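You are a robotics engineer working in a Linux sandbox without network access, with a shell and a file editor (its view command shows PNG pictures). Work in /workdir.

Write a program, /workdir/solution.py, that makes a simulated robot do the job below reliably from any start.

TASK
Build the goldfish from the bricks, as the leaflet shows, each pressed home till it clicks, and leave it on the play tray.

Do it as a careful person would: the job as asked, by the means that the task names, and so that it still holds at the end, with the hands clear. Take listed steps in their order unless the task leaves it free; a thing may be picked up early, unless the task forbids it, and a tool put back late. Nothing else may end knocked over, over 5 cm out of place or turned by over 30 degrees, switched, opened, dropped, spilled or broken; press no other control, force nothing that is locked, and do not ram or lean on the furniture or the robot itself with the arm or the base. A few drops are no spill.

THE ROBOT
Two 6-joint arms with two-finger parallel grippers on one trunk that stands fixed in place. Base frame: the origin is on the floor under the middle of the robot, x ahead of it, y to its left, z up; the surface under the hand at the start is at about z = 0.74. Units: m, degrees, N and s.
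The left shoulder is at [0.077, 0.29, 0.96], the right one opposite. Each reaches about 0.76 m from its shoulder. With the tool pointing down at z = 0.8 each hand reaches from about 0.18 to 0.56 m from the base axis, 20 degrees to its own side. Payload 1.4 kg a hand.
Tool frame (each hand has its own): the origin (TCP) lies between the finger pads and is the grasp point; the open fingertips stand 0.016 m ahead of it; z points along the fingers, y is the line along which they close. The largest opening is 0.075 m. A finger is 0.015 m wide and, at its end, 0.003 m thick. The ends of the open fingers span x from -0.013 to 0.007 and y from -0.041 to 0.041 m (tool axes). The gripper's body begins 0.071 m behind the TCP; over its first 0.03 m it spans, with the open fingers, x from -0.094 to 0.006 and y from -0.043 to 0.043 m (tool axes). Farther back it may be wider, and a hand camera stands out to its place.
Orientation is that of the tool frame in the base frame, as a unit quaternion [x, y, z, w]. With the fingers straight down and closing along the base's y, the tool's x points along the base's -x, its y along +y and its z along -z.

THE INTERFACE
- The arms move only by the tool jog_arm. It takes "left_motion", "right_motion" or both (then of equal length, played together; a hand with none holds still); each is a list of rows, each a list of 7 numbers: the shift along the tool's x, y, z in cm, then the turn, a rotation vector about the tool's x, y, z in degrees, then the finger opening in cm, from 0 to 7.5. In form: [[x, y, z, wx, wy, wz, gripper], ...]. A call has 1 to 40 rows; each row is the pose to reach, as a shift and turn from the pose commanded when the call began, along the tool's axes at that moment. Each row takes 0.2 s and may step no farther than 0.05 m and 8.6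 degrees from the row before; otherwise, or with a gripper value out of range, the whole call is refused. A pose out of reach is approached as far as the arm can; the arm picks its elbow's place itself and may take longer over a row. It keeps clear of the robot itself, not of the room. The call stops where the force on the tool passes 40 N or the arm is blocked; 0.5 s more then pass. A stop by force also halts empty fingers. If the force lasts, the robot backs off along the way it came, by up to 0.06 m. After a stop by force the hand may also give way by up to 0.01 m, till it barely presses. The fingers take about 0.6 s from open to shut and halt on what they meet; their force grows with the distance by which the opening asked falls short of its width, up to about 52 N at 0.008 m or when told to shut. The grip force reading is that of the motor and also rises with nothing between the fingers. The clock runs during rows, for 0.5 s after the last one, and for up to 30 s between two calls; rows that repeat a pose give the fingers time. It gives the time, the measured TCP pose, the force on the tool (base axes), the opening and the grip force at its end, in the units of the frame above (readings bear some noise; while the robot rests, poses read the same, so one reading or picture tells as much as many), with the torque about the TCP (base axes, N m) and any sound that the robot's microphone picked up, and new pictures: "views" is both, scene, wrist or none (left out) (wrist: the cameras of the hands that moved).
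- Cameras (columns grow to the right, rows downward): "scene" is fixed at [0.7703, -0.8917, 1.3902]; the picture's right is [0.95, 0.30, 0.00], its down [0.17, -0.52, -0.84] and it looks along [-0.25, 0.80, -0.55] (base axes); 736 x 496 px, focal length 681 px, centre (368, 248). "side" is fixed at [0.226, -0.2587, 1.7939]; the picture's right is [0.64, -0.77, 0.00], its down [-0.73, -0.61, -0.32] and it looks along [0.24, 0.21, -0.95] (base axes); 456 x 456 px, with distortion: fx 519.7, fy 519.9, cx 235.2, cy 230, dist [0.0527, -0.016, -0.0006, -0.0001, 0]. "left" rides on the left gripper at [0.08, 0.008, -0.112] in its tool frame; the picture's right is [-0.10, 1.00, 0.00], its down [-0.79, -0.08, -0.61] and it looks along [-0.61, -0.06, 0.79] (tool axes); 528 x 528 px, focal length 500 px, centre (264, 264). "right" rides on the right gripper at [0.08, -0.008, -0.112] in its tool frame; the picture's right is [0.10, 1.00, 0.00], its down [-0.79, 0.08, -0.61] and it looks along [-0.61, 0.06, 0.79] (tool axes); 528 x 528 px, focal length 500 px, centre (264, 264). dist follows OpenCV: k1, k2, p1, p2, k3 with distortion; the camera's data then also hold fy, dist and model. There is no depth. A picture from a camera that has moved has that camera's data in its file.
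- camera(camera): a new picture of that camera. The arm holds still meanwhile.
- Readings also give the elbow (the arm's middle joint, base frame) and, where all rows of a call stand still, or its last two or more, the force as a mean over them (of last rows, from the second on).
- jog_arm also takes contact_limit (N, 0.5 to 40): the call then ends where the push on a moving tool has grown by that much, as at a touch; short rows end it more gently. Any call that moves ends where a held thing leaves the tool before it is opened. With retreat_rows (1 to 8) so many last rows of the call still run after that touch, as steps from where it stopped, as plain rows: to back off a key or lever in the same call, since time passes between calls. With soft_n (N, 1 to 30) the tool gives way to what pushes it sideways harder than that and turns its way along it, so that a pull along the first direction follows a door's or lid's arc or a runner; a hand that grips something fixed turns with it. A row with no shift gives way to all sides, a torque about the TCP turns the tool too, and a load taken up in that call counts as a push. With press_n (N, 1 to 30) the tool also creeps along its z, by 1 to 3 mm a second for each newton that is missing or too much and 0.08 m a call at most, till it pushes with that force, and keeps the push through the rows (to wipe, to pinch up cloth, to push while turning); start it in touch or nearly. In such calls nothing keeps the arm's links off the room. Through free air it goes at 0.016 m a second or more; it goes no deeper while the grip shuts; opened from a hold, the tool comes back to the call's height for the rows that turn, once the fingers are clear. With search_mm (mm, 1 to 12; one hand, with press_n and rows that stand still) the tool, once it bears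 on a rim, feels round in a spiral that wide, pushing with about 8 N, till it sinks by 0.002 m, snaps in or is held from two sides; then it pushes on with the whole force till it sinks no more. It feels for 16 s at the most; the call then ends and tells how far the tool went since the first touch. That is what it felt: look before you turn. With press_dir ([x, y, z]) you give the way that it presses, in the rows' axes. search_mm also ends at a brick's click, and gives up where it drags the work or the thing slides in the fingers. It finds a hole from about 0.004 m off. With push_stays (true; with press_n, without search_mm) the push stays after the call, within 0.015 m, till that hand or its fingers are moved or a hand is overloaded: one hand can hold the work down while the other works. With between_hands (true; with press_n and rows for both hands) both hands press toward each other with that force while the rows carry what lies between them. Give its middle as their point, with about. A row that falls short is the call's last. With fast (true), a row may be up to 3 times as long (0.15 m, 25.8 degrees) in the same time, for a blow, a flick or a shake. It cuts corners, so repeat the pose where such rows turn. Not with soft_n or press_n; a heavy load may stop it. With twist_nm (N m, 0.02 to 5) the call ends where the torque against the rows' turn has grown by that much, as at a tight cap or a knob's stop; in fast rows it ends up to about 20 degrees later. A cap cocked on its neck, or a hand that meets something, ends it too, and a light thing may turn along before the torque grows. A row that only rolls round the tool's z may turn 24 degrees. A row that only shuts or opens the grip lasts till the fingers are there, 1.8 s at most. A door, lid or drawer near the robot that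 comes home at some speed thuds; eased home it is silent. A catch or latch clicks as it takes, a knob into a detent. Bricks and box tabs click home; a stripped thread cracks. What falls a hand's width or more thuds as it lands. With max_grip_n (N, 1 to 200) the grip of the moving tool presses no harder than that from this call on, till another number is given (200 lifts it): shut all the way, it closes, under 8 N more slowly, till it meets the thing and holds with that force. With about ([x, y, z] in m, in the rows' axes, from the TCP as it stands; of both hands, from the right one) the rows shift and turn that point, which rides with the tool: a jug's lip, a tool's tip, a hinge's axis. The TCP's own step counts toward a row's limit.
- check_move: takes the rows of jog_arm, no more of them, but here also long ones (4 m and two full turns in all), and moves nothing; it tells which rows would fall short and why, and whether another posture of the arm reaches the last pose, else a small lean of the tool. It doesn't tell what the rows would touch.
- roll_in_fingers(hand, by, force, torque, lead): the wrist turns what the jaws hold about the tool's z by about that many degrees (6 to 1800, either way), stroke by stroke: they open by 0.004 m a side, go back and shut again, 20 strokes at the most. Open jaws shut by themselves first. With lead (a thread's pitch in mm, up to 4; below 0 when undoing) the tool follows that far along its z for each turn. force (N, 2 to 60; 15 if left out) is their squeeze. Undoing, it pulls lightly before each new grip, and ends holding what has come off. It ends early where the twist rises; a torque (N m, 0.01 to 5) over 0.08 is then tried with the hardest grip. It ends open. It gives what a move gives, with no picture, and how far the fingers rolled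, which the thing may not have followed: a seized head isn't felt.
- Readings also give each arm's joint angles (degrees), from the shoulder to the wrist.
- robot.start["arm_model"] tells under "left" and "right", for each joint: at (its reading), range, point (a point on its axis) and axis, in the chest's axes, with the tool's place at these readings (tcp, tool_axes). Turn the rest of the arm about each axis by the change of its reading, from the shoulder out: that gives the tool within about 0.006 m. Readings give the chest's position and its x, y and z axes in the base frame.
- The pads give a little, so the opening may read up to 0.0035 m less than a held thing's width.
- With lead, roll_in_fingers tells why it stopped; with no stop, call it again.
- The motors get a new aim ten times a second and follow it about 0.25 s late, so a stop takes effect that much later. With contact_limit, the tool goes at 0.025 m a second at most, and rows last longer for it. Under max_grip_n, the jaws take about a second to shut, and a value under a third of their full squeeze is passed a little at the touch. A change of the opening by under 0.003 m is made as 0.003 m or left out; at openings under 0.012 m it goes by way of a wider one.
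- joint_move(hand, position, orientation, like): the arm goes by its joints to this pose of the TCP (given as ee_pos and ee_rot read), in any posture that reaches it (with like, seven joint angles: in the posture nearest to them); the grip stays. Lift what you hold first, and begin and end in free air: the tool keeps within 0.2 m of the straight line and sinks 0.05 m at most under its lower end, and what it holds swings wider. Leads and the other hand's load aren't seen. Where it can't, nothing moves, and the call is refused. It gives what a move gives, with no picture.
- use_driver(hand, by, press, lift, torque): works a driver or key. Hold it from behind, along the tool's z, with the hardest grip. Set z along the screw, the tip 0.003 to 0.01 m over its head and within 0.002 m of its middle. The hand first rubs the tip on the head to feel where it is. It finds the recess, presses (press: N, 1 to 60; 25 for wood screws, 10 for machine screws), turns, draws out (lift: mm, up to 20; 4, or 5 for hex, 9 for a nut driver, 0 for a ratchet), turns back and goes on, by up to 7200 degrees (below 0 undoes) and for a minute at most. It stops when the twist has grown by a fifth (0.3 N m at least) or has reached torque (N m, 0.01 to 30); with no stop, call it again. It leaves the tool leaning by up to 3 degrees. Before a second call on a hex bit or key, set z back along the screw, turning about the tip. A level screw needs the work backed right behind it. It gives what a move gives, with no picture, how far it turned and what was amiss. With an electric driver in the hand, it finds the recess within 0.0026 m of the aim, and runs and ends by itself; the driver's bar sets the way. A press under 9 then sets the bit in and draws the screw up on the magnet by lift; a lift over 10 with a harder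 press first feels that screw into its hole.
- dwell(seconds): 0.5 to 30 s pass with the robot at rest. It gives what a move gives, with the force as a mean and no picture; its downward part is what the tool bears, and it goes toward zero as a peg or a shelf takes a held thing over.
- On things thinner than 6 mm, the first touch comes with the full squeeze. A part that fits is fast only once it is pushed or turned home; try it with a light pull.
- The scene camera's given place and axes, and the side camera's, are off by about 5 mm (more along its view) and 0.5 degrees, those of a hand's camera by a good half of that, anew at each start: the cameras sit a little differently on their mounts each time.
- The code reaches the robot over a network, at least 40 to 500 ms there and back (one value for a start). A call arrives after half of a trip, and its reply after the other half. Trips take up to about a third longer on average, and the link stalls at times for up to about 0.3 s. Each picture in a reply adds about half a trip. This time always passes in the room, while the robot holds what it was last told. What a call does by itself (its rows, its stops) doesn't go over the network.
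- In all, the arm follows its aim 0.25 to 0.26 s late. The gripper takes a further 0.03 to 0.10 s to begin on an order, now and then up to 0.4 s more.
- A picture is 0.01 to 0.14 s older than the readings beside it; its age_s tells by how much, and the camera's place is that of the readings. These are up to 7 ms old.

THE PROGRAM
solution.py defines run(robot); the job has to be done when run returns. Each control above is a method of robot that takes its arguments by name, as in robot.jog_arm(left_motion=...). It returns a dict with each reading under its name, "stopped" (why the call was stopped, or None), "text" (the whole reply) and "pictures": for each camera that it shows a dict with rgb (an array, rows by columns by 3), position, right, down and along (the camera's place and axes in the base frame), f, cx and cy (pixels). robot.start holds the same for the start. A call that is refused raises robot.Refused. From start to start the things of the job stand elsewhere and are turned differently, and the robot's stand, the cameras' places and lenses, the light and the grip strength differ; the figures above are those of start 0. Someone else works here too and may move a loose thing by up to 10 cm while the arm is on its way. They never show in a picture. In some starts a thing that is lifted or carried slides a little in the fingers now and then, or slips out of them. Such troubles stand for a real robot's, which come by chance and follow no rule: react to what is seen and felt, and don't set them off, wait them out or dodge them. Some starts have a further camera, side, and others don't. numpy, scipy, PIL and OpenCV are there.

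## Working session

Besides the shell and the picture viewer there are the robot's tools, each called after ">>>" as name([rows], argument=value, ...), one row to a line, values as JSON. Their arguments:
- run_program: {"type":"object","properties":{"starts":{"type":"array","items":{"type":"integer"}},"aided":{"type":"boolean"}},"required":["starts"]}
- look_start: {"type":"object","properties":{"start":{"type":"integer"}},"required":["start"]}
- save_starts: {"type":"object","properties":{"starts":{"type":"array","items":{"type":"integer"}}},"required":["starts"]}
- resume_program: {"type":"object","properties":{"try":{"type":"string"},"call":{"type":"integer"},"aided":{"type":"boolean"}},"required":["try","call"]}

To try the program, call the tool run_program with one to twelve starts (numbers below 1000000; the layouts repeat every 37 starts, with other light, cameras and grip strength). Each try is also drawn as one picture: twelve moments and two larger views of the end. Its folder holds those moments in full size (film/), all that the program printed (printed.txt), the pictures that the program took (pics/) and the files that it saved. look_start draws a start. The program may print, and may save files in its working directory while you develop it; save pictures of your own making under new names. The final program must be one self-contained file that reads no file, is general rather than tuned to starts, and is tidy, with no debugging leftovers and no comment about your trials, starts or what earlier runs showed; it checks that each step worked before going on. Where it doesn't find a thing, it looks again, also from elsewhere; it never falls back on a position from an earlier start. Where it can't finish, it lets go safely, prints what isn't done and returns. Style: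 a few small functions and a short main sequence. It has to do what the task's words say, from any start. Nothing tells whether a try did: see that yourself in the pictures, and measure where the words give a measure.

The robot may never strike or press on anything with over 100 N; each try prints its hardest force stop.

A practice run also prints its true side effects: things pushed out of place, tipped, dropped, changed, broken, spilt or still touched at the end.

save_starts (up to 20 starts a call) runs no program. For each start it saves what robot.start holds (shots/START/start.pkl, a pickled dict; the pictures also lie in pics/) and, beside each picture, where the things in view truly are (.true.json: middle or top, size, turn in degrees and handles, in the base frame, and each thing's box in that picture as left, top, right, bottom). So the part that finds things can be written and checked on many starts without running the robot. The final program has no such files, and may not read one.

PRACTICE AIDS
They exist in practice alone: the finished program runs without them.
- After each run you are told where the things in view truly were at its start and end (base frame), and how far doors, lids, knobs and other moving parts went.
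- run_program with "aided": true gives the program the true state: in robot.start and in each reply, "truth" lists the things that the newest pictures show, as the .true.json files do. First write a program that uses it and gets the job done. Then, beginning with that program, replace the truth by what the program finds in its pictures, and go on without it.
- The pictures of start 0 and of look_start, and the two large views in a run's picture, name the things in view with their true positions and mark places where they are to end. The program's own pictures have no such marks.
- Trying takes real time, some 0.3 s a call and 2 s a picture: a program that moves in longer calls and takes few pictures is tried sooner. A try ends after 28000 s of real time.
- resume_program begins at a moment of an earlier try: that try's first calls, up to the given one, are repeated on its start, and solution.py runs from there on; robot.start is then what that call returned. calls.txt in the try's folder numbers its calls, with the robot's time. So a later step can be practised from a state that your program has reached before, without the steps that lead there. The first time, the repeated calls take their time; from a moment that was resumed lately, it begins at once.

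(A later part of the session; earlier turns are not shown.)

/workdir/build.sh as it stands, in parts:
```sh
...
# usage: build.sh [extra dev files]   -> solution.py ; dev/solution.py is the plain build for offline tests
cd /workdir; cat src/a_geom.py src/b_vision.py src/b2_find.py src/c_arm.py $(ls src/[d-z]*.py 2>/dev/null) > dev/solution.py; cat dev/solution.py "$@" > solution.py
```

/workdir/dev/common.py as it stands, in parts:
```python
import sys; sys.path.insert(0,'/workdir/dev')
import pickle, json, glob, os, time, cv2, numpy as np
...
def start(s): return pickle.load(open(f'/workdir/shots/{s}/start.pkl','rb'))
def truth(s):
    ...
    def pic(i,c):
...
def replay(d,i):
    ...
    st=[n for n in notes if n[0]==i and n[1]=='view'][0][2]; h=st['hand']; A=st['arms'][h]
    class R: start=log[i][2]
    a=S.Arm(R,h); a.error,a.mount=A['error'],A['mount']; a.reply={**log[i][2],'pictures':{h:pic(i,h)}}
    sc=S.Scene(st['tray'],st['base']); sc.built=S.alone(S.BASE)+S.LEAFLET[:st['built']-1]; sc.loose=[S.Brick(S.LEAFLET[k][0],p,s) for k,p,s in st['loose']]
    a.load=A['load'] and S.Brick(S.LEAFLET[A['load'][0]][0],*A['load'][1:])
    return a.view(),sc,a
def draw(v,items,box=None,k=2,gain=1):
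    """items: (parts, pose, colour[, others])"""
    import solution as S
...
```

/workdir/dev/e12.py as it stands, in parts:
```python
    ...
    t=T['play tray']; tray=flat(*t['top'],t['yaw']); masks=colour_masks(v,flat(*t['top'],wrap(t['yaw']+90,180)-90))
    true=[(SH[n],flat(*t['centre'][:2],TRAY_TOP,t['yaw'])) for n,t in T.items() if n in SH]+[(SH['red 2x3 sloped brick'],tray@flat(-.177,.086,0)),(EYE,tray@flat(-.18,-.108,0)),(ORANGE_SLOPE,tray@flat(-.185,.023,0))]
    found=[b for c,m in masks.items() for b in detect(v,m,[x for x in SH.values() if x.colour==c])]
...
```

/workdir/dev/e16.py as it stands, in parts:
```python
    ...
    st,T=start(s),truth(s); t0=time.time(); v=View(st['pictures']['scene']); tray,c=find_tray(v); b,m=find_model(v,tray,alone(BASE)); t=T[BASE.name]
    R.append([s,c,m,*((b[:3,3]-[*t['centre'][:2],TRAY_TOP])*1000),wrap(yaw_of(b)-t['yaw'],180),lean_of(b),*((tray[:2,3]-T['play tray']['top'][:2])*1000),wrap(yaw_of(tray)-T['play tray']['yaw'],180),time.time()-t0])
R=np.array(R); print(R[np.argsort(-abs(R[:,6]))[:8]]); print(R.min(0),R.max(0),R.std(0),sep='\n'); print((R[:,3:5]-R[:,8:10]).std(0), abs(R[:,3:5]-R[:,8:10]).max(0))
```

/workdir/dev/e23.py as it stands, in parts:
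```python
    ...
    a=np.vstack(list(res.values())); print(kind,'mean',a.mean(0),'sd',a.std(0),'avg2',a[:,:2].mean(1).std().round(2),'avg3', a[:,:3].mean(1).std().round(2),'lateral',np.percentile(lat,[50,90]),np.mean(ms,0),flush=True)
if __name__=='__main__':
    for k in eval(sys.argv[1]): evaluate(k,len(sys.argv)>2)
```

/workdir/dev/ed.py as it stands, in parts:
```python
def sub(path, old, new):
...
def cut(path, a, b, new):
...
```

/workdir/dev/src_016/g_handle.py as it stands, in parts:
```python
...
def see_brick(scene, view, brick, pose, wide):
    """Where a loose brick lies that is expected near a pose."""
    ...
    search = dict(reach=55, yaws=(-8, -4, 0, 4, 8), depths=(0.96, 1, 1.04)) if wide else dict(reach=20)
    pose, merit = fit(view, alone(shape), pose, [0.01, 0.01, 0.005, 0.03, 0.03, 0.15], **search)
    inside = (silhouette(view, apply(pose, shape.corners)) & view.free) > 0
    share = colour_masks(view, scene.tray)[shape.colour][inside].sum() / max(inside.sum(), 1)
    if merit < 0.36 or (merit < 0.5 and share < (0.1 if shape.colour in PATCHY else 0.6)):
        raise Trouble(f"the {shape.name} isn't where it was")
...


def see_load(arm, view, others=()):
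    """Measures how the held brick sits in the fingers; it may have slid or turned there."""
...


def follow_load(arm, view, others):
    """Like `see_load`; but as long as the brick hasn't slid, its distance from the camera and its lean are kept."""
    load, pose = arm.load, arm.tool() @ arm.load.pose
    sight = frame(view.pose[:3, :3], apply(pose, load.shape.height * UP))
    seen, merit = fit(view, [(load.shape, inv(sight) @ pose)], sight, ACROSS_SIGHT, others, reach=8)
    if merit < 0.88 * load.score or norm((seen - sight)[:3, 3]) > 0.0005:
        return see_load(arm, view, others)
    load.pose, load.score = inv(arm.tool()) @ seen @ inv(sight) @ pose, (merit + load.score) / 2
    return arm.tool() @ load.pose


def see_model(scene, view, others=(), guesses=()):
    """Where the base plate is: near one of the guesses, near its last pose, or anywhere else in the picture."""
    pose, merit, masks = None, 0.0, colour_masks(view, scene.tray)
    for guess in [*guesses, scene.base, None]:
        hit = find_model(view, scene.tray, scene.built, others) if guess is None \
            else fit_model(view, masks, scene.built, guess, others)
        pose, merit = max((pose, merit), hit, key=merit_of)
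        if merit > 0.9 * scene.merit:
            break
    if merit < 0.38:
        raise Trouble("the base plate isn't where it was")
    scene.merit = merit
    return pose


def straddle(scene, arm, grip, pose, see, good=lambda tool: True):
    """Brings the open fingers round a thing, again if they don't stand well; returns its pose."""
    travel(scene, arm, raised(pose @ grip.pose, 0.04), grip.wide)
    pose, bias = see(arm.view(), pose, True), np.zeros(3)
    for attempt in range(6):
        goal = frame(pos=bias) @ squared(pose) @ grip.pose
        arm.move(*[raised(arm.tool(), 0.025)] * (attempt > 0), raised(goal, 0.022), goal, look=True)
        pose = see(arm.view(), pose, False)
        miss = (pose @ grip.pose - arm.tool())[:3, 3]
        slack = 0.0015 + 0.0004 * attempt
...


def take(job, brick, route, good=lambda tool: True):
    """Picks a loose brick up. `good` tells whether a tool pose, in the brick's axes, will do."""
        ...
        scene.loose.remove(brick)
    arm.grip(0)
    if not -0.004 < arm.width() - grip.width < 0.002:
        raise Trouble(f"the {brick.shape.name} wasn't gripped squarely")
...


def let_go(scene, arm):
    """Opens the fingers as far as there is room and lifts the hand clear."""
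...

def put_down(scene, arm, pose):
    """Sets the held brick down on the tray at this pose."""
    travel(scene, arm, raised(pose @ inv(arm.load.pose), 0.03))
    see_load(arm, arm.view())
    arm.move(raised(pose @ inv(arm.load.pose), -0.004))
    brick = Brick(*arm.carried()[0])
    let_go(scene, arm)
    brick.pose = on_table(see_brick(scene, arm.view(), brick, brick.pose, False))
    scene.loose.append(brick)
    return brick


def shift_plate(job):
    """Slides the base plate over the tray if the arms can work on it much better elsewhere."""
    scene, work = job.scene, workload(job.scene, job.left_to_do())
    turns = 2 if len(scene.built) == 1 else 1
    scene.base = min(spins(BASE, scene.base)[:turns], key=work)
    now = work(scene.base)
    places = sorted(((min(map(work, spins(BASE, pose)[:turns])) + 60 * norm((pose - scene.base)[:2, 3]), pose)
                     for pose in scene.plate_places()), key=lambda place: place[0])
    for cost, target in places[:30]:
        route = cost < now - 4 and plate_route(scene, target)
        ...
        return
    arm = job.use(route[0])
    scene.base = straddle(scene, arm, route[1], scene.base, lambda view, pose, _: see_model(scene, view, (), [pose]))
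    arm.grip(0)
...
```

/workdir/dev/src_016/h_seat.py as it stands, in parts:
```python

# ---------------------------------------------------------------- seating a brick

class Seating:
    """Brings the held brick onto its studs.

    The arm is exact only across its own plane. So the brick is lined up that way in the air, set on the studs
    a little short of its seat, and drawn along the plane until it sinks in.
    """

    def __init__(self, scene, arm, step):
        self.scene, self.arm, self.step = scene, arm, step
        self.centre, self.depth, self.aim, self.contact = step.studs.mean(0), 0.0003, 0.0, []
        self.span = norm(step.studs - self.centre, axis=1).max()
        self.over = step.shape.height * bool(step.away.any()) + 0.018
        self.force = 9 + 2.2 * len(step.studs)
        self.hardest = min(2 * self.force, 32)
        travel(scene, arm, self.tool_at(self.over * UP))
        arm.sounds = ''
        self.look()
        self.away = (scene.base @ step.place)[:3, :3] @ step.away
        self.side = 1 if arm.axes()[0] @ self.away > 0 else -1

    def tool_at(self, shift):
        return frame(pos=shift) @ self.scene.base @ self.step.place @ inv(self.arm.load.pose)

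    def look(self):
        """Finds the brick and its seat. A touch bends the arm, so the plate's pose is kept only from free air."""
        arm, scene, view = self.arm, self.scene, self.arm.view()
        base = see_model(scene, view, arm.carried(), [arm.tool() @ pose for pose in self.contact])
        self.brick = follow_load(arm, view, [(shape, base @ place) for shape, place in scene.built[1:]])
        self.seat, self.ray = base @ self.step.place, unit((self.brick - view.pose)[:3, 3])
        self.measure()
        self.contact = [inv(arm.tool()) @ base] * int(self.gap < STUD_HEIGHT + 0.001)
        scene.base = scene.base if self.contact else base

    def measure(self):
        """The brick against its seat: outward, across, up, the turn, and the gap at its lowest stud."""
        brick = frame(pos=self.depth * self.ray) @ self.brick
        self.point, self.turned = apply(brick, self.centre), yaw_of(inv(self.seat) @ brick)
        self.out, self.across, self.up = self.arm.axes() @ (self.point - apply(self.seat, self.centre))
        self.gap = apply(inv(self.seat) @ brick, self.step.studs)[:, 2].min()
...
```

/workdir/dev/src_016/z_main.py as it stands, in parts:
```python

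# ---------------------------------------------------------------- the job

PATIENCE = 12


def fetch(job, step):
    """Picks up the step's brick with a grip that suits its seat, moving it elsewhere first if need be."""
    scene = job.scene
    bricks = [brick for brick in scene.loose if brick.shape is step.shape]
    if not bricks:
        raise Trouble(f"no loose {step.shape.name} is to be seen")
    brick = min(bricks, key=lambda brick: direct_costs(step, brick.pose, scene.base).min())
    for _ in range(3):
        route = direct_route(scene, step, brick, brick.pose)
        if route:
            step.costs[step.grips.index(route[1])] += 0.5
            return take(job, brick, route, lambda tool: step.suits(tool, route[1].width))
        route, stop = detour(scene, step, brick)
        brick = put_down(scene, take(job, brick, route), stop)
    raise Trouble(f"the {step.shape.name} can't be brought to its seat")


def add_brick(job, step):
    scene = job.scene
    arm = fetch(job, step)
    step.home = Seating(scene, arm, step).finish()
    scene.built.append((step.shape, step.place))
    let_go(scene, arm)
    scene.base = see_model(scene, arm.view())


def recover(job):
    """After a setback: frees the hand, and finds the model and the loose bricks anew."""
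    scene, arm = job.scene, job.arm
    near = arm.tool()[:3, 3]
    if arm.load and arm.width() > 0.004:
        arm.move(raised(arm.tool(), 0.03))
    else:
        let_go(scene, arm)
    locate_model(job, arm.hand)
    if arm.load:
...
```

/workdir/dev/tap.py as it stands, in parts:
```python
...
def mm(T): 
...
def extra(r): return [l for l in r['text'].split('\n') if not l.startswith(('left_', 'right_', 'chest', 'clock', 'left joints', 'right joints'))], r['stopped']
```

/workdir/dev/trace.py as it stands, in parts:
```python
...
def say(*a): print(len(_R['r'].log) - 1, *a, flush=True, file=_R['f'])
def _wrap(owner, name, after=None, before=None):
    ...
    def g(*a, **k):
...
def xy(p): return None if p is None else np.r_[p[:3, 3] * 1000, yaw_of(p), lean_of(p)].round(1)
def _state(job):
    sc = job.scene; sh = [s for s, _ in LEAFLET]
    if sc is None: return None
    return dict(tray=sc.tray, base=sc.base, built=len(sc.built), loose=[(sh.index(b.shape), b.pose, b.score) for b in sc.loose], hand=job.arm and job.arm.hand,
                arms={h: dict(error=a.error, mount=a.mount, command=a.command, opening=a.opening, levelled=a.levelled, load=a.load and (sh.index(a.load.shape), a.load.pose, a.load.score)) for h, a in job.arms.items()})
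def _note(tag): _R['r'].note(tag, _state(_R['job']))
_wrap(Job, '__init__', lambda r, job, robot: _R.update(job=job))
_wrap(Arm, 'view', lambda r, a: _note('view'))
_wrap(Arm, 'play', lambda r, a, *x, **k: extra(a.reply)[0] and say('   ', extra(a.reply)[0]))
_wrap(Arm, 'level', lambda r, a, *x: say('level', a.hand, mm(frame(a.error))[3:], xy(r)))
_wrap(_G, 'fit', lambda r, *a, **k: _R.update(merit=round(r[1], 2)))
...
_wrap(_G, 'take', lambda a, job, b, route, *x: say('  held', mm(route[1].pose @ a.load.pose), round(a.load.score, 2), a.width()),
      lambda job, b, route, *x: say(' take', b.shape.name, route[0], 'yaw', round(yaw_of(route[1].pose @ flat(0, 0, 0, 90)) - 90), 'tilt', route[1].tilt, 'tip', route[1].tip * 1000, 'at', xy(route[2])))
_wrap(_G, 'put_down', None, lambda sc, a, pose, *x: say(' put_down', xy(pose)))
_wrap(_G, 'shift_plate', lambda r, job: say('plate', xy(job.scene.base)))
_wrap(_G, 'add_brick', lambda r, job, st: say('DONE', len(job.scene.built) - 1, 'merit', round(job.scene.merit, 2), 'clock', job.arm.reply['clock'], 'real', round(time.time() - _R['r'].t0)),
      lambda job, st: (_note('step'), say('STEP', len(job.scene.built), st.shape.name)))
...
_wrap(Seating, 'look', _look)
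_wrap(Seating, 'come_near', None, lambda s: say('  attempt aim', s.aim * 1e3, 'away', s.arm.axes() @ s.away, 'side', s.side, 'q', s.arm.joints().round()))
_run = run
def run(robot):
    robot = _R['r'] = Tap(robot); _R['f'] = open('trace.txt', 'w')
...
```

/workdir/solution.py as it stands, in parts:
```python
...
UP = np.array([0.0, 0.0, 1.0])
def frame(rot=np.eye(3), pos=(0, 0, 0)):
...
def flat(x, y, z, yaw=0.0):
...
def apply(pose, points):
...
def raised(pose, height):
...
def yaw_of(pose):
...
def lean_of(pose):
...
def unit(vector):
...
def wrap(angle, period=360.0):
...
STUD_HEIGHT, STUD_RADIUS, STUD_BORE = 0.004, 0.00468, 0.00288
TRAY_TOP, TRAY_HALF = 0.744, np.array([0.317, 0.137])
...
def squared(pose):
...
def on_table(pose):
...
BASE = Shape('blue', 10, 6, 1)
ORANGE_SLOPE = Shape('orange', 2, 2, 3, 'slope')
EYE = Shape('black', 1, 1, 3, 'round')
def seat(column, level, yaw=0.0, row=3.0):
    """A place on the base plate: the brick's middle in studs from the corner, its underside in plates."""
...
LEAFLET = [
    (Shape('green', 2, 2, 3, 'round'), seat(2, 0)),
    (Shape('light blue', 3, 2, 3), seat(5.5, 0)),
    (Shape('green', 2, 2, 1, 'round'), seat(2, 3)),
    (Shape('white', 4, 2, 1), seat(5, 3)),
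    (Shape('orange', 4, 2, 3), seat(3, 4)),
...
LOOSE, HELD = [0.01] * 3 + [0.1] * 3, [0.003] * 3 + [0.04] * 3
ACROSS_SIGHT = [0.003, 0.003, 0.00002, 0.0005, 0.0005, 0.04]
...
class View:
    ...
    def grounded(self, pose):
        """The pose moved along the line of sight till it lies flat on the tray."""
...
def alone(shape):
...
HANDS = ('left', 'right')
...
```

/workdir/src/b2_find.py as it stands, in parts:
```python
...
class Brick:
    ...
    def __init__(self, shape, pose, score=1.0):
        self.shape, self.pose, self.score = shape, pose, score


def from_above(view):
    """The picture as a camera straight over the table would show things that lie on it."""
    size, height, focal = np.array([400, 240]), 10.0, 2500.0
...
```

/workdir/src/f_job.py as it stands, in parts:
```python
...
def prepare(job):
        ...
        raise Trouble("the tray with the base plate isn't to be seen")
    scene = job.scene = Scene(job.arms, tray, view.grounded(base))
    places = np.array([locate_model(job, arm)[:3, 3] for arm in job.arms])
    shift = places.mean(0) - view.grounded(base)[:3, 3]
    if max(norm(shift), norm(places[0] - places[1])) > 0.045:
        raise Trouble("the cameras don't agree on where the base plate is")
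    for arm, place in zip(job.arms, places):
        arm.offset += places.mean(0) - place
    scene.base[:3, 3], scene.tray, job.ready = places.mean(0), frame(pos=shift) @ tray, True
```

```bash
cd /workdir; cat > /tmp/p3.py <<'E'
import sys; sys.path.insert(0,'/workdir/dev')
from ed import *
f='src/f_job.py'
cut(f,"    scene = job.scene = Scene(",None,'''    scene = job.scene = Scene(job.arms, tray, view.grounded(base))
    fixed, left, right = [scene.base[:3, 3]] + [locate_model(job, arm)[:3, 3] for arm in job.arms]
    half, shift = ((gap if norm(gap) < 0.04 else 0 * gap) for gap in (right - left, left - fixed))
    job.arms[0].offset += half / 2
    job.arms[1].offset -= half / 2
    scene.base, scene.tray, job.ready = frame(pos=-half / 2) @ scene.base, frame(pos=shift + half / 2) @ tray, True
'''.replace('half','apart'))

f='src/g_handle.py'
cut(f,"    if merit < 0.36 or (merit","def see_load",'''    poor = merit < 0.36 or (merit < 0.5 and share < (0.1 if shape.colour in PATCHY else 0.6))
    if poor or not clear_of(scene.things(brick), apply(pose, shape.middle[None])):
        raise Trouble(f"the {shape.name} isn't where it was")
    return pose


''')
sub(f,"[0.01, 0.01, 0.005, 0.03, 0.03, 0.15], **search)","[0.01, 0.01, 0.005, 0.03, 0.03, 0.15], **search)")
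cut(f,"def follow_load","def straddle",'''def follow_load(arm, view, others):
    """Like `see_load`; but the distance from the camera, which is hard to see, changes only as far as a slide shows."""
    load, pose = arm.load, arm.tool() @ arm.load.pose
    sight = frame(view.pose[:3, :3], apply(pose, load.shape.height * UP))
    seen, merit = fit(view, [(load.shape, inv(sight) @ pose)], sight, ACROSS_SIGHT, others, reach=8)
    if merit < 0.88 * load.score or norm((seen - sight)[:3, 3]) > 0.0005:
        seen, ray = see_load(arm, view, others) @ inv(pose) @ sight, unit((sight - view.pose)[:3, 3])
        moved = (seen - sight)[:3, 3]
        limit = 2 * norm(np.cross(moved, ray))
        seen[:3, 3] += ray * (np.clip(moved @ ray, -limit, limit) - moved @ ray)
    load.pose, load.score = inv(arm.tool()) @ seen @ inv(sight) @ pose, max(load.score * 0.97, (merit + load.score) / 2)
    return arm.tool() @ load.pose


def see_model(scene, view, others=(), guesses=()):
    """Where the base plate is: near one of the guesses, near its last pose, or anywhere else in the picture."""
    pose, merit, masks = None, 0.0, colour_masks(view, scene.tray)
    for guess in [*guesses, scene.base]:
        pose, merit = max((pose, merit), fit_model(view, masks, scene.built, guess, others), key=merit_of)
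        if merit > 0.9 * scene.merit:
            break
    else:
        found, better = find_model(view, scene.tray, scene.built, others)
        pose, merit = (scene.facing(found), better) if better > 1.1 * merit else (pose, merit)
    if merit < 0.4:
        raise Trouble("the base plate isn't where it was")
    scene.merit = merit
    return pose


''')
sub(f,"raised(pose @ grip.pose, 0.04), grip.wide)","raised(pose @ grip.approach, 0.04), grip.wide)")
sub(f,"squared(pose) @ grip.pose\n","squared(pose) @ grip.approach\n")
sub(f,"miss = (pose @ grip.pose - arm.tool())","miss = (pose @ grip.approach - arm.tool())")
cut(f,"def take(","    if not -0.004 < arm.width()",'''def feel_for_stud(arm):
    """Raises fingers that stand round an eye till they can close over its body, and rests them on that."""
    for _ in range(5):
        arm.grip(0.0125)
        if arm.width() < 0.0133:
            break
        arm.grip(0.02)
        arm.move(raised(arm.tool(), 0.0025))
    arm.bear(apply(arm.tool(), FINGERTIP * UP), (0, -0.004), (0, -1.5))


def take(job, brick, route, good=lambda tool: True):
    """Picks a loose brick up. `good` tells whether a tool pose, in the brick's axes, will do."""
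    scene, (arm, grip, source) = job.scene, route
    try:
        brick.pose = straddle(scene, job.use(arm), grip, source,
                              lambda view, pose, wide: see_brick(scene, view, brick, pose, wide), good)
    finally:
        scene.loose.remove(brick)
    if grip.by_stud:
        feel_for_stud(arm)
    arm.grip(0)
''')
cut(f,"def put_down(","def shift_plate",'''def put_down(scene, arm, pose):
    """Sets the held brick down on the tray at this pose."""
    travel(scene, arm, raised(pose @ inv(arm.load.pose), 0.03))
    with suppress(Trouble):
        see_load(arm, arm.view())
    arm.move(raised(pose @ inv(arm.load.pose), -0.004))
    brick = Brick(*arm.carried()[0])
    let_go(scene, arm)
    leant = lean_of(brick.pose) > 5
    brick.pose = on_table(see_brick(scene, arm.view(), brick, on_table(brick.pose) if leant else brick.pose, leant))
    scene.loose.append(brick)
    return brick


def reach_model(job, arm, grip):
    """Brings the fingers to a place on the base plate or on what is built."""
    scene = job.scene
    scene.base = straddle(scene, job.use(arm), grip, scene.base, lambda view, pose, _: see_model(scene, view, (), [pose]))


''')
cut(f,"    arm = job.use(route[0])\n    scene.base = straddle","    arm.grip(0)\n    held",'''    arm, grip = route
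    reach_model(job, arm, grip)
''')

open('/workdir/src/h_seat.py','w').write('''

# ---------------------------------------------------------------- seating a brick

class Seating:
    """Brings the held brick onto its studs.

    The arm is exact only across its own plane. So the brick is lined up that way in the air, set on the studs
    a little short of its seat, and drawn along the plane until it sinks in.
    """

    def __init__(self, scene, arm, step):
        self.scene, self.arm, self.step = scene, arm, step
        self.depths, self.aim, self.contact, self.clicks = [0.0], 0.0, [], arm.clicks
        self.span = norm(step.studs - step.centre, axis=1).max()
        self.over = max(place[2, 3] + shape.height for shape, place in step.near) + 0.018
        self.force = 9 + 2.2 * len(step.studs)
        self.hardest = min(2 * self.force, 32)

    def tool_at(self, shift):
        return frame(pos=shift) @ self.scene.base @ self.step.place @ inv(self.arm.load.pose)

    def find_seat(self):
        """Hovers over the seat. Rows of studs look alike, so the hand steps aside till an end of the plate shows."""
        arm, scene = self.arm, self.scene
        for aside in (0, 0.035, 0.07, -0.04):
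            tool = self.tool_at((self.over + abs(aside)) * UP)
            travel(scene, arm, frame(pos=aside * unit(tool[:3, 0] * (1, 1, 0))) @ tool)
            view = arm.view()
            base, masks = see_model(scene, view, arm.carried()), colour_masks(view, scene.tray)
            here, *beside = (likeness(view, masks, scene.built, base @ hop, arm.carried()) for hop in HOPS)
            if here > max(beside) + 0.012 and scene.merit > 0.46 and lean_of(base) < 8:
                scene.base = arm.level(base)
                break
        else:
            raise Trouble("the seat isn't to be made out")
        if leeway(arm.hand, arm.as_read(self.tool_at(0.01 * UP))) < 0.2:
            raise Trouble("the seat is out of reach with this grip")
        if norm((self.tool_at(self.over * UP) - arm.tool())[:3, 3]) > 0.025:
            travel(scene, arm, self.tool_at(self.over * UP))

    def look(self, afresh=False):
        """Finds the brick and its seat. A touch bends the arm, so the plate's pose is kept only from free air."""
        arm, scene, view = self.arm, self.scene, self.arm.view()
        guesses = [arm.tool() @ pose for pose in self.contact]
        base = see_model(scene, view, arm.carried(), guesses)
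        if all(norm((base @ self.step.place - guess @ self.step.place)[:2, 3]) > 0.012 for guess in guesses + [scene.base]):
            raise Trouble("the base plate has moved")
        others = [(shape, base @ place) for shape, place in scene.built[1:]]
        self.brick = follow_load(arm, view, others)
        self.seat, self.ray = base @ self.step.place, unit((self.brick - view.pose)[:3, 3])
        if afresh:
            # Over the pale tray a brick looks too far off, over the dark plate too near.
            self.depths = [0.55 * (fit(view, alone(self.step.shape), self.brick, HELD, others)[0] - self.brick)[:3, 3] @ self.ray]
        self.measure()
        self.contact = [inv(arm.tool()) @ base] * int(self.gap < STUD_HEIGHT + 0.001)
        scene.base = scene.base if self.contact else base

    def measure(self):
        """The brick against its seat: outward, across, up, the turn, and the gap at its lowest stud."""
        self.depth = np.median(self.depths[-3:])
        brick, centre = frame(pos=self.depth * self.ray) @ self.brick, self.step.centre
        self.point, self.turned = apply(brick, centre), yaw_of(inv(self.seat) @ brick)
        self.miss = self.point - apply(self.seat, centre)
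        self.out, self.across, self.up = self.arm.axes() @ self.miss
        self.gap = apply(inv(self.seat) @ brick, self.step.studs)[:, 2].min()

    def feel_depth(self):
        """Resting on the studs or on a plate beside its seat, the brick's height is known, and so its distance."""
        rests = [STUD_HEIGHT] + [self.step.shape.height] * len(self.step.ways)
        off = min((self.gap - rest for rest in rests), key=abs)
        if norm(self.miss[:2]) > 0.0011 and abs(off) < 0.0025:
            self.depths.append(self.depth - off / self.ray[2])
            self.measure()

    def caught(self):
        return norm(self.miss[:2]) < 0.0015 and self.gap < STUD_HEIGHT - 0.0004

    def come_near(self):
        self.away = self.seat[:3, :3] @ self.step.ways.sum(0)
        self.side = 1 if self.arm.axes()[0] @ self.away > 0 else -1
        shift = 0.003 * self.away + 0.002 * self.side * self.arm.axes()[0]
        heights = [self.over - 0.004] * int(self.up > self.over - 0.012) + [0.011]
        self.arm.move(*[self.tool_at(shift + height * UP) for height in heights], look=True)
        self.look()

    def line_up(self):
        """In the air, nudges shoulder and wrist joints, each only if what it mainly governs is off."""
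        for count in range(9):
            errors = np.array([self.up - 0.009, self.out - 0.0025 * self.side, self.across - self.aim, self.turned])
            fine = 0.00022 + 0.00003 * count
            off = np.abs(errors) > (0.0035 if errors[0] < 0 else 0.007, 0.0025 if self.away.any() else 0.006, fine,
                                    np.degrees(fine / (self.span + 1e-6)))
            if not off.any():
                return True
            rates, joints, turns = self.arm.rates(self.point), np.array([1, 3, 4, 5])[off], np.zeros(6)
            turns[joints] = np.linalg.solve(rates[np.ix_(np.array([2, 0, 1, 5])[off], joints)], -errors[off])
            sides = np.where(self.arm.axes() @ self.away @ rates[:3] > 0, 1, -1)
            sides[1] = -1
            self.arm.nudge(turns, sides)
            self.look()
        return False

    def draw_in(self):
        """Sets the brick on the studs, draws it over its seat and presses where it seems to sink in."""
        self.arm.bear(self.point, (0.0018 * self.side - self.out, STUD_HEIGHT - 0.001 - self.up), (0, -3.5))
        way, pull, passes, before, tried = -self.side, 0.9, 0, np.inf, np.inf
        for _ in range(10):
            self.look()
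            self.feel_depth()
            stuck = abs(self.out - before) < max(0.0003, abs(before) / 2)
            close = abs(self.out) < np.interp(pull * stuck, [1.3, 1.8, 2.7], [0.0003, 0.0007, 0.0015])
            if (self.caught() or close and abs(self.across) < 0.001) and abs(self.out - tried) > 0.0002:
                if self.press_home():
                    return True
                tried = self.out
            if way * self.out > 0.0007:
                way, passes = -way, passes + 1
            if abs(self.across - self.aim) > 0.0007 or self.gap > STUD_HEIGHT + 0.0018 or passes > 1 or pull > 3:
                return False
            before, pull = self.out, pull + 0.45 * stuck
            self.arm.bear(self.point, (way * max(0.0003 - way * self.out, 0.0003), 0), (way * pull, -4))
        return False

    def press_home(self):
        """Presses, and harder as long as the brick is on its way down; tells whether it is down."""
        for count in range(4):
            force, self.force = self.force, min(self.force + 4, self.hardest)
            self.arm.press(self.seat @ inv(self.brick) @ frame(pos=-self.depth * self.ray) @ self.arm.tool(),
                           self.point, force)
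            self.look()
            clicked = self.arm.clicks > self.clicks and norm(np.cross(self.miss, self.ray)) < 0.001
            down = clicked or (self.caught() and self.up < 0.0015)
            if clicked or (down and count) or self.gap > STUD_HEIGHT - 0.0009:
                break
        self.arm.relax()
        return down

    def back_off(self):
        """Lifts the brick off the studs; tells whether it came free."""
        self.arm.move(raised(self.arm.tool(), max(0.014 - self.up, 0.003)), look=True)
        self.look()
        return not self.contact

    def finish(self):
        """Ends with the brick on its studs, as a rule all the way down."""
        self.find_seat()
        self.look(afresh=True)
        try:
            for self.aim in (0, 0, 0, 0.0004, -0.0004, 0.0008, -0.0008):
                self.come_near()
                if self.line_up() and self.draw_in():
                    return
                if not self.back_off():
                    self.arm.move(self.tool_at(self.up * UP), look=True)
                    self.look()
                    if self.press_home() or self.caught():
                        return
            raise Trouble(f"the {self.step.shape.name} didn't go onto its studs")
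        except Trouble:
            if not self.caught():
                raise


def tamp(job, step, forces):
    """Presses on a brick with the fingertips, harder each time, till a click is heard; tells whether it could."""
    route, before = tamping_route(job.scene, step), job.unclicked()
    if route:
        arm, grip = route
        reach_model(job, arm, grip)
        tip, drop = apply(arm.tool(), FINGERTIP * UP), (job.scene.base @ grip.pose - arm.tool())[2, 3]
        arm.bear(tip, (0, drop - 0.002), (0, -3))
        for force in forces:
            if job.unclicked() >= before:
                arm.press(arm.tool(), apply(arm.tool(), FINGERTIP * UP), force)
        arm.relax()
        arm.move(raised(arm.tool(), 0.035))
    return bool(route)


def make_fast(job):
    """Presses on the latest bricks while clicks are missing; those that stay away get another try at the end."""
    job.scene.base, tamped = see_model(job.scene, job.arm.view()), 0
    for step in reversed(job.done()):
        if job.unclicked() > (job.excused if job.left_to_do() else 0) and tamped < 3:
            tamped += tamp(job, step, (7, 12) if tamped else (7, 14, 22, 30))
    job.excused = job.unclicked()
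''')

open('/workdir/src/z_main.py','w').write('''

# ---------------------------------------------------------------- the job

PATIENCE, LONGEST = 12, 7200


def fetch(job, step):
    """Picks up the step's brick with a grip that suits its seat, moving it elsewhere first if need be."""
    scene = job.scene
    bricks = [brick for brick in scene.loose if brick.shape is step.shape]
    if not bricks:
        raise Trouble(f"no loose {step.shape.name} is to be seen")
    brick = min(bricks, key=lambda brick: (not brick.astray(), direct_costs(scene, step, brick.pose).min()))
    for _ in range(4):
        route = lean_of(brick.pose) < 20 and direct_route(scene, step, brick, brick.pose)
        if route:
            grip = route[1]
            step.costs[step.grips.index(grip)] += 0.5
            return take(job, brick, route, lambda tool: grip.by_stud or step.suits(tool, grip.width))
        route, stop = (None, None) if brick.astray() else detour(scene, step, brick)
        arm = take(job, brick, route or rescue_route(scene, brick))
        brick = put_down(scene, arm, stop if route else parking_place(scene, arm))
    raise Trouble(f"the {step.shape.name} can't be brought to its seat")


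def lay_out(job):
    if not job.scene.loose:
        survey(job)
    shift_plate(job)


def add_brick(job, step):
    if step in job.left_to_do():
        arm = fetch(job, step)
        Seating(job.scene, arm, step).finish()
        job.scene.built.append((step.shape, step.place))
        let_go(job.scene, arm)
    make_fast(job)


def free_hand(job):
    """Lifts the hand clear, finds the model anew and sets down what the hand holds."""
    scene, arm = job.scene, job.arm
    if arm.load and arm.width() > 0.004:
        arm.move(raised(arm.tool(), 0.03))
    else:
        let_go(scene, arm)
    try:
        locate_model(job, arm)
    finally:
        if arm.load:
            put_down(scene, arm, parking_place(scene, arm))


def recover(job):
    near = job.arm.tool()[:3, 3]
    free_hand(job)
    if missing(job, 0):
        survey(job, near)
    shift_plate(job)


def persist(job, action, *details):
    """Carries an action out, starting over after each setback; tells whether it worked in the end."""
    for setbacks in range(PATIENCE):
        if job.arm.reply['clock'] > LONGEST:
            break
        try:
            if setbacks and job.ready:
                recover(job)
            action(job, *details)
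            return True
        except (Trouble, job.robot.Refused) as trouble:
            print(f"Setback: {trouble}")
    return False


def withdraw(job):
    """Sets down what is still held and takes the hand away from the work."""
    for _ in range(3):
        with suppress(Trouble, job.robot.Refused):
            if job.arm.load or job.arm.opening == 0:
                free_hand(job)
            return travel(job.scene, job.arm, resting(job.arm.hand), WIDEST, look=False)


def run(robot):
    job = Job(robot)
    going = persist(job, prepare) and persist(job, lay_out)
    while going and job.left_to_do():
        going = persist(job, add_brick, job.next_step())
    if job.scene:
        withdraw(job)
    if job.left_to_do():
        print("Not done; still to be fitted:", ', '.join(shape.name for shape in job.wanted()))
    elif job.unclicked() > 0:
        print(f"All bricks are in place, but {job.unclicked()} of them weren't heard to click.")
    else:
        print("The goldfish is built.")
''')
f='src/b2_find.py'
sub(f,'''        self.shape, self.pose, self.score = shape, pose, score
''','''        self.shape, self.pose, self.score = shape, pose, score

    def astray(self):
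        return lean_of(self.pose) > 10 or self.pose[2, 3] > TRAY_TOP + 0.006
''')
f='dev/trace.py'
cut(f,"def _state(job):","def _note",'''def _state(job):
    sc = job.scene; sh = [s for s, _ in LEAFLET]
    if sc is None: return None
    return dict(tray=sc.tray, base=sc.base, built=[(sh.index(s), p) for s, p in sc.built[1:]], loose=[(sh.index(b.shape), b.pose, b.score) for b in sc.loose], hand=job.arm and job.arm.hand, merit=sc.merit,
                arms={a.hand: dict(error=a.error, offset=a.offset.copy(), mount=a.mount, command=a.command, opening=a.opening, clicks=a.clicks, lags=a.lags.copy(), load=a.load and (sh.index(a.load.shape), a.load.pose, a.load.score)) for a in job.arms})
''')
sub(f,"lambda r, a, *x: say('level', a.hand, mm(frame(a.error))[3:], xy(r))","lambda r, a, *x: say('level', a.hand, mm(frame(a.error))[3:], a.offset * 1e3, xy(r))")
sub(f,"b.shape.name, route[0], 'yaw'","b.shape.name, route[0].hand, 'yaw'")
sub(f,"'merit', round(job.scene.merit, 2), 'clock'","'unclicked', job.unclicked(), 'merit', round(job.scene.merit, 2), 'clock'")
sub(f,"_wrap(Seating, 'come_near', None, lambda s: say(","_wrap(Seating, 'come_near', lambda r, s: say(")
sub(f,"extra(a.reply)[0] and say('   ', extra(a.reply)[0]))","[say('   ', l) for l in extra(a.reply)[0] if not l.startswith('stops so')])")
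sub(f,"_run = run\n",'''_wrap(_G, 'tamp', lambda r, job, st, f: say(' tamped', st.shape.name, r, 'unclicked', job.unclicked()))
_wrap(_G, 'feel_for_stud', lambda r, a: say('  felt', a.width()))
_wrap(_G, 'rescue_route', lambda r, *a: say('  rescue')); _wrap(_G, 'prepare'); _wrap(Seating, 'find_seat'); _wrap(_G, 'free_hand')
_wrap(_G, 'note_strays', lambda r, job, v: say('strays', [(b.shape.name, round(float(b.score), 2), xy(b.pose)) for b in job.scene.loose if b.astray() or b.score < .7]))
_run = run
''')
f='dev/common.py'
cut(f,"    class R: start=log[i][2]","    a.load=A['load']",'''    class R: start=log[i][2]
    arms=[S.Arm(R,x) for x in S.HANDS]
    for a in arms: B=st['arms'][a.hand]; a.error,a.mount,a.offset=B['error'],B['mount'],B.get('offset',a.offset)
    a=arms[S.HANDS.index(h)]; a.reply={**log[i][2],'pictures':{h:pic(i,h)}}
    sc=S.Scene(arms,st['tray'],st['base']); sc.loose=[S.Brick(S.LEAFLET[k][0],p,s) for k,p,s in st['loose']]; sc.merit=st.get('merit',.6)
    sc.built=S.alone(S.BASE)+(S.LEAFLET[:st['built']-1] if isinstance(st['built'],int) else [(S.LEAFLET[k][0],p) for k,p in st['built']])
''')
E
python /tmp/p3.py; ./build.sh dev/tap.py dev/trace.py dev/short.py; cat > dev/e13.py <<'E'
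from common import *
from solution import *
SH={s.name:s for s,_ in LEAFLET}
class Rob: start=start(0)
rng=np.random.default_rng(0)
def job_of(s):
    job=Job(Rob); T=truth(s); t=T['play tray']; tray=flat(*t['top'],t['yaw']); b=T[BASE.name]
    for a in job.arms: a.error=Rotation.from_rotvec(rng.normal(0,2,3),degrees=True).as_matrix(); a.offset=rng.normal(0,.004,3)
    sc=job.scene=Scene(job.arms,flat(*t['top'],wrap(t['yaw']+90,180)-90),flat(*b['centre'][:2],TRAY_TOP,b['yaw']))
    true=[(SH[n],flat(*t['centre'][:2],TRAY_TOP,t['yaw'])) for n,t in T.items() if n in SH]+[(SH['red 2x3 sloped brick'],tray@flat(-.177,.086,0)),(EYE,tray@flat(-.18,-.108,0)),(ORANGE_SLOPE,tray@flat(-.185,.023,0))]
    sc.loose=[Brick(a,p@flat(0,0,0,180*rng.integers(2))) for a,p in true]
    return job
if __name__=='__main__':
  if len(sys.argv)<2:
    t0=time.time(); steps=Job(Rob).steps; print(time.time()-t0)
    for st in steps: print(st.shape.name,len(st.studs),st.centre*1000,st.ways.tolist(),len(st.grips),sorted({(round(yaw_of(g.pose@flat(0,0,0,90))-90)%360) for g in st.grips}),'tight',sum(not st.suits(g.pose,g.width,.002) for g in st.grips),st.costs.min().round(1))
  for s in map(int,sys.argv[1:]):
    job=job_of(s); sc=job.scene; t0=time.time(); w=workload(sc,job.steps); b0=sc.base
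    stay=min((b0@flat(0,0,0,y) for y in (0,180)),key=w)
    best=min((p@flat(0,0,0,y) for p in sc.plate_places() for y in (0,180)),key=lambda p:w(p)+60*norm((p-b0)[:2,3])); t1=time.time()
    sc.base=stay if w(stay)<w(best)+60*norm((best-b0)[:2,3])+4 else best
    out=''
    while job.left_to_do():
        st=job.next_step()
        b=min((b for b in sc.loose if b.shape is st.shape),key=lambda b:direct_costs(sc,st,b.pose).min()); r=direct_route(sc,st,b,b.pose)
        if r: a,g,_=r; out+=f' {a.hand[0]}{g.tilt}'
        else:
            r,stop=detour(sc,st,b)
            if r: a0,g0,_=r; a,g,_=direct_route(sc,st,b,stop); out+=f' [{a0.hand[0]}{g0.tilt}>{a.hand[0]}{g.tilt}]'
            else: out+=' FAIL'
        if r:
            c=seat_costs(a,st,sc.base)[st.grips.index(g)]
            out+=f'({c:.0f})'*int(c>3.5)+'s'*g.by_stud
        sc.loose.remove(b); sc.built=sc.built+[(st.shape,st.place)]
    print(s,'w',round(w(stay)),round(w(sc.base)),sc.base[:2,3],out,round(t1-t0),round(time.time()-t1),flush=True)
E
cd dev; python e13.py
```

```text
0.676522970199585
green 2x2 round brick 4 [0. 0. 0.] [] 144 [0, 30, 60, 90, 120, 150, 180, 210, 240, 270, 300, 330] tight 0 0.0
light blue 2x3 brick 6 [0. 0. 0.] [] 96 [0, 90, 180, 270] tight 0 0.0
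green 2x2 round plate 4 [0. 0. 0.] [] 24 [0, 90, 180, 270] tight 20 0.7
white 2x4 plate 6 [8. 0. 0.] [[1, 0, 0]] 18 [0, 180] tight 18 2.0
orange 2x4 brick 8 [0. 0. 0.] [] 96 [0, 90, 180, 270] tight 0 0.0
orange 2x3 brick 4 [-8.  0.  0.] [[1, 0, 0]] 68 [0, 180] tight 2 0.0
yellow 2x4 plate 4 [0. 0. 0.] [] 12 [90, 270] tight 0 0.4
orange 2x4 plate 6 [8. 0. 0.] [[-1, 0, 0]] 18 [0, 180] tight 18 2.0
orange 2x3 plate 4 [-8.  0.  0.] [[1, 0, 0]] 21 [0, 180] tight 16 1.0
orange 2x2 sloped brick 4 [ 0. -0. -0.] [] 24 [0, 180] tight 0 0.0
orange 2x2 brick 4 [ 0.  0. -0.] [[1, 0, 0]] 20 [0, 180] tight 1 0.0
red 2x2 sloped brick 4 [ 0.  0. -0.] [[-1, 0, 0]] 24 [0, 180] tight 0 0.0
white 1x2 brick 2 [ 0.  0. -0.] [[0, -1, 0]] 7 [90, 270] tight 3 0.3
black 1x1 round brick 1 [ 0.  0. -0.] [[1, 0, 0]] 35 [0, 30, 90, 150, 180, 210, 270, 330] tight 12 0.3
black 1x1 round brick 1 [ 0.  0. -0.] [[1, 0, 0], [0, 1, 0]] 16 [0, 90, 180, 270] tight 10 1.7
red 2x3 sloped brick 6 [0. 0. 0.] [] 72 [0, 180] tight 0 0.0
orange 2x2 sloped brick 4 [0. 0. 0.] [[1, 0, 0]] 20 [0, 180] tight 1 0.0
```

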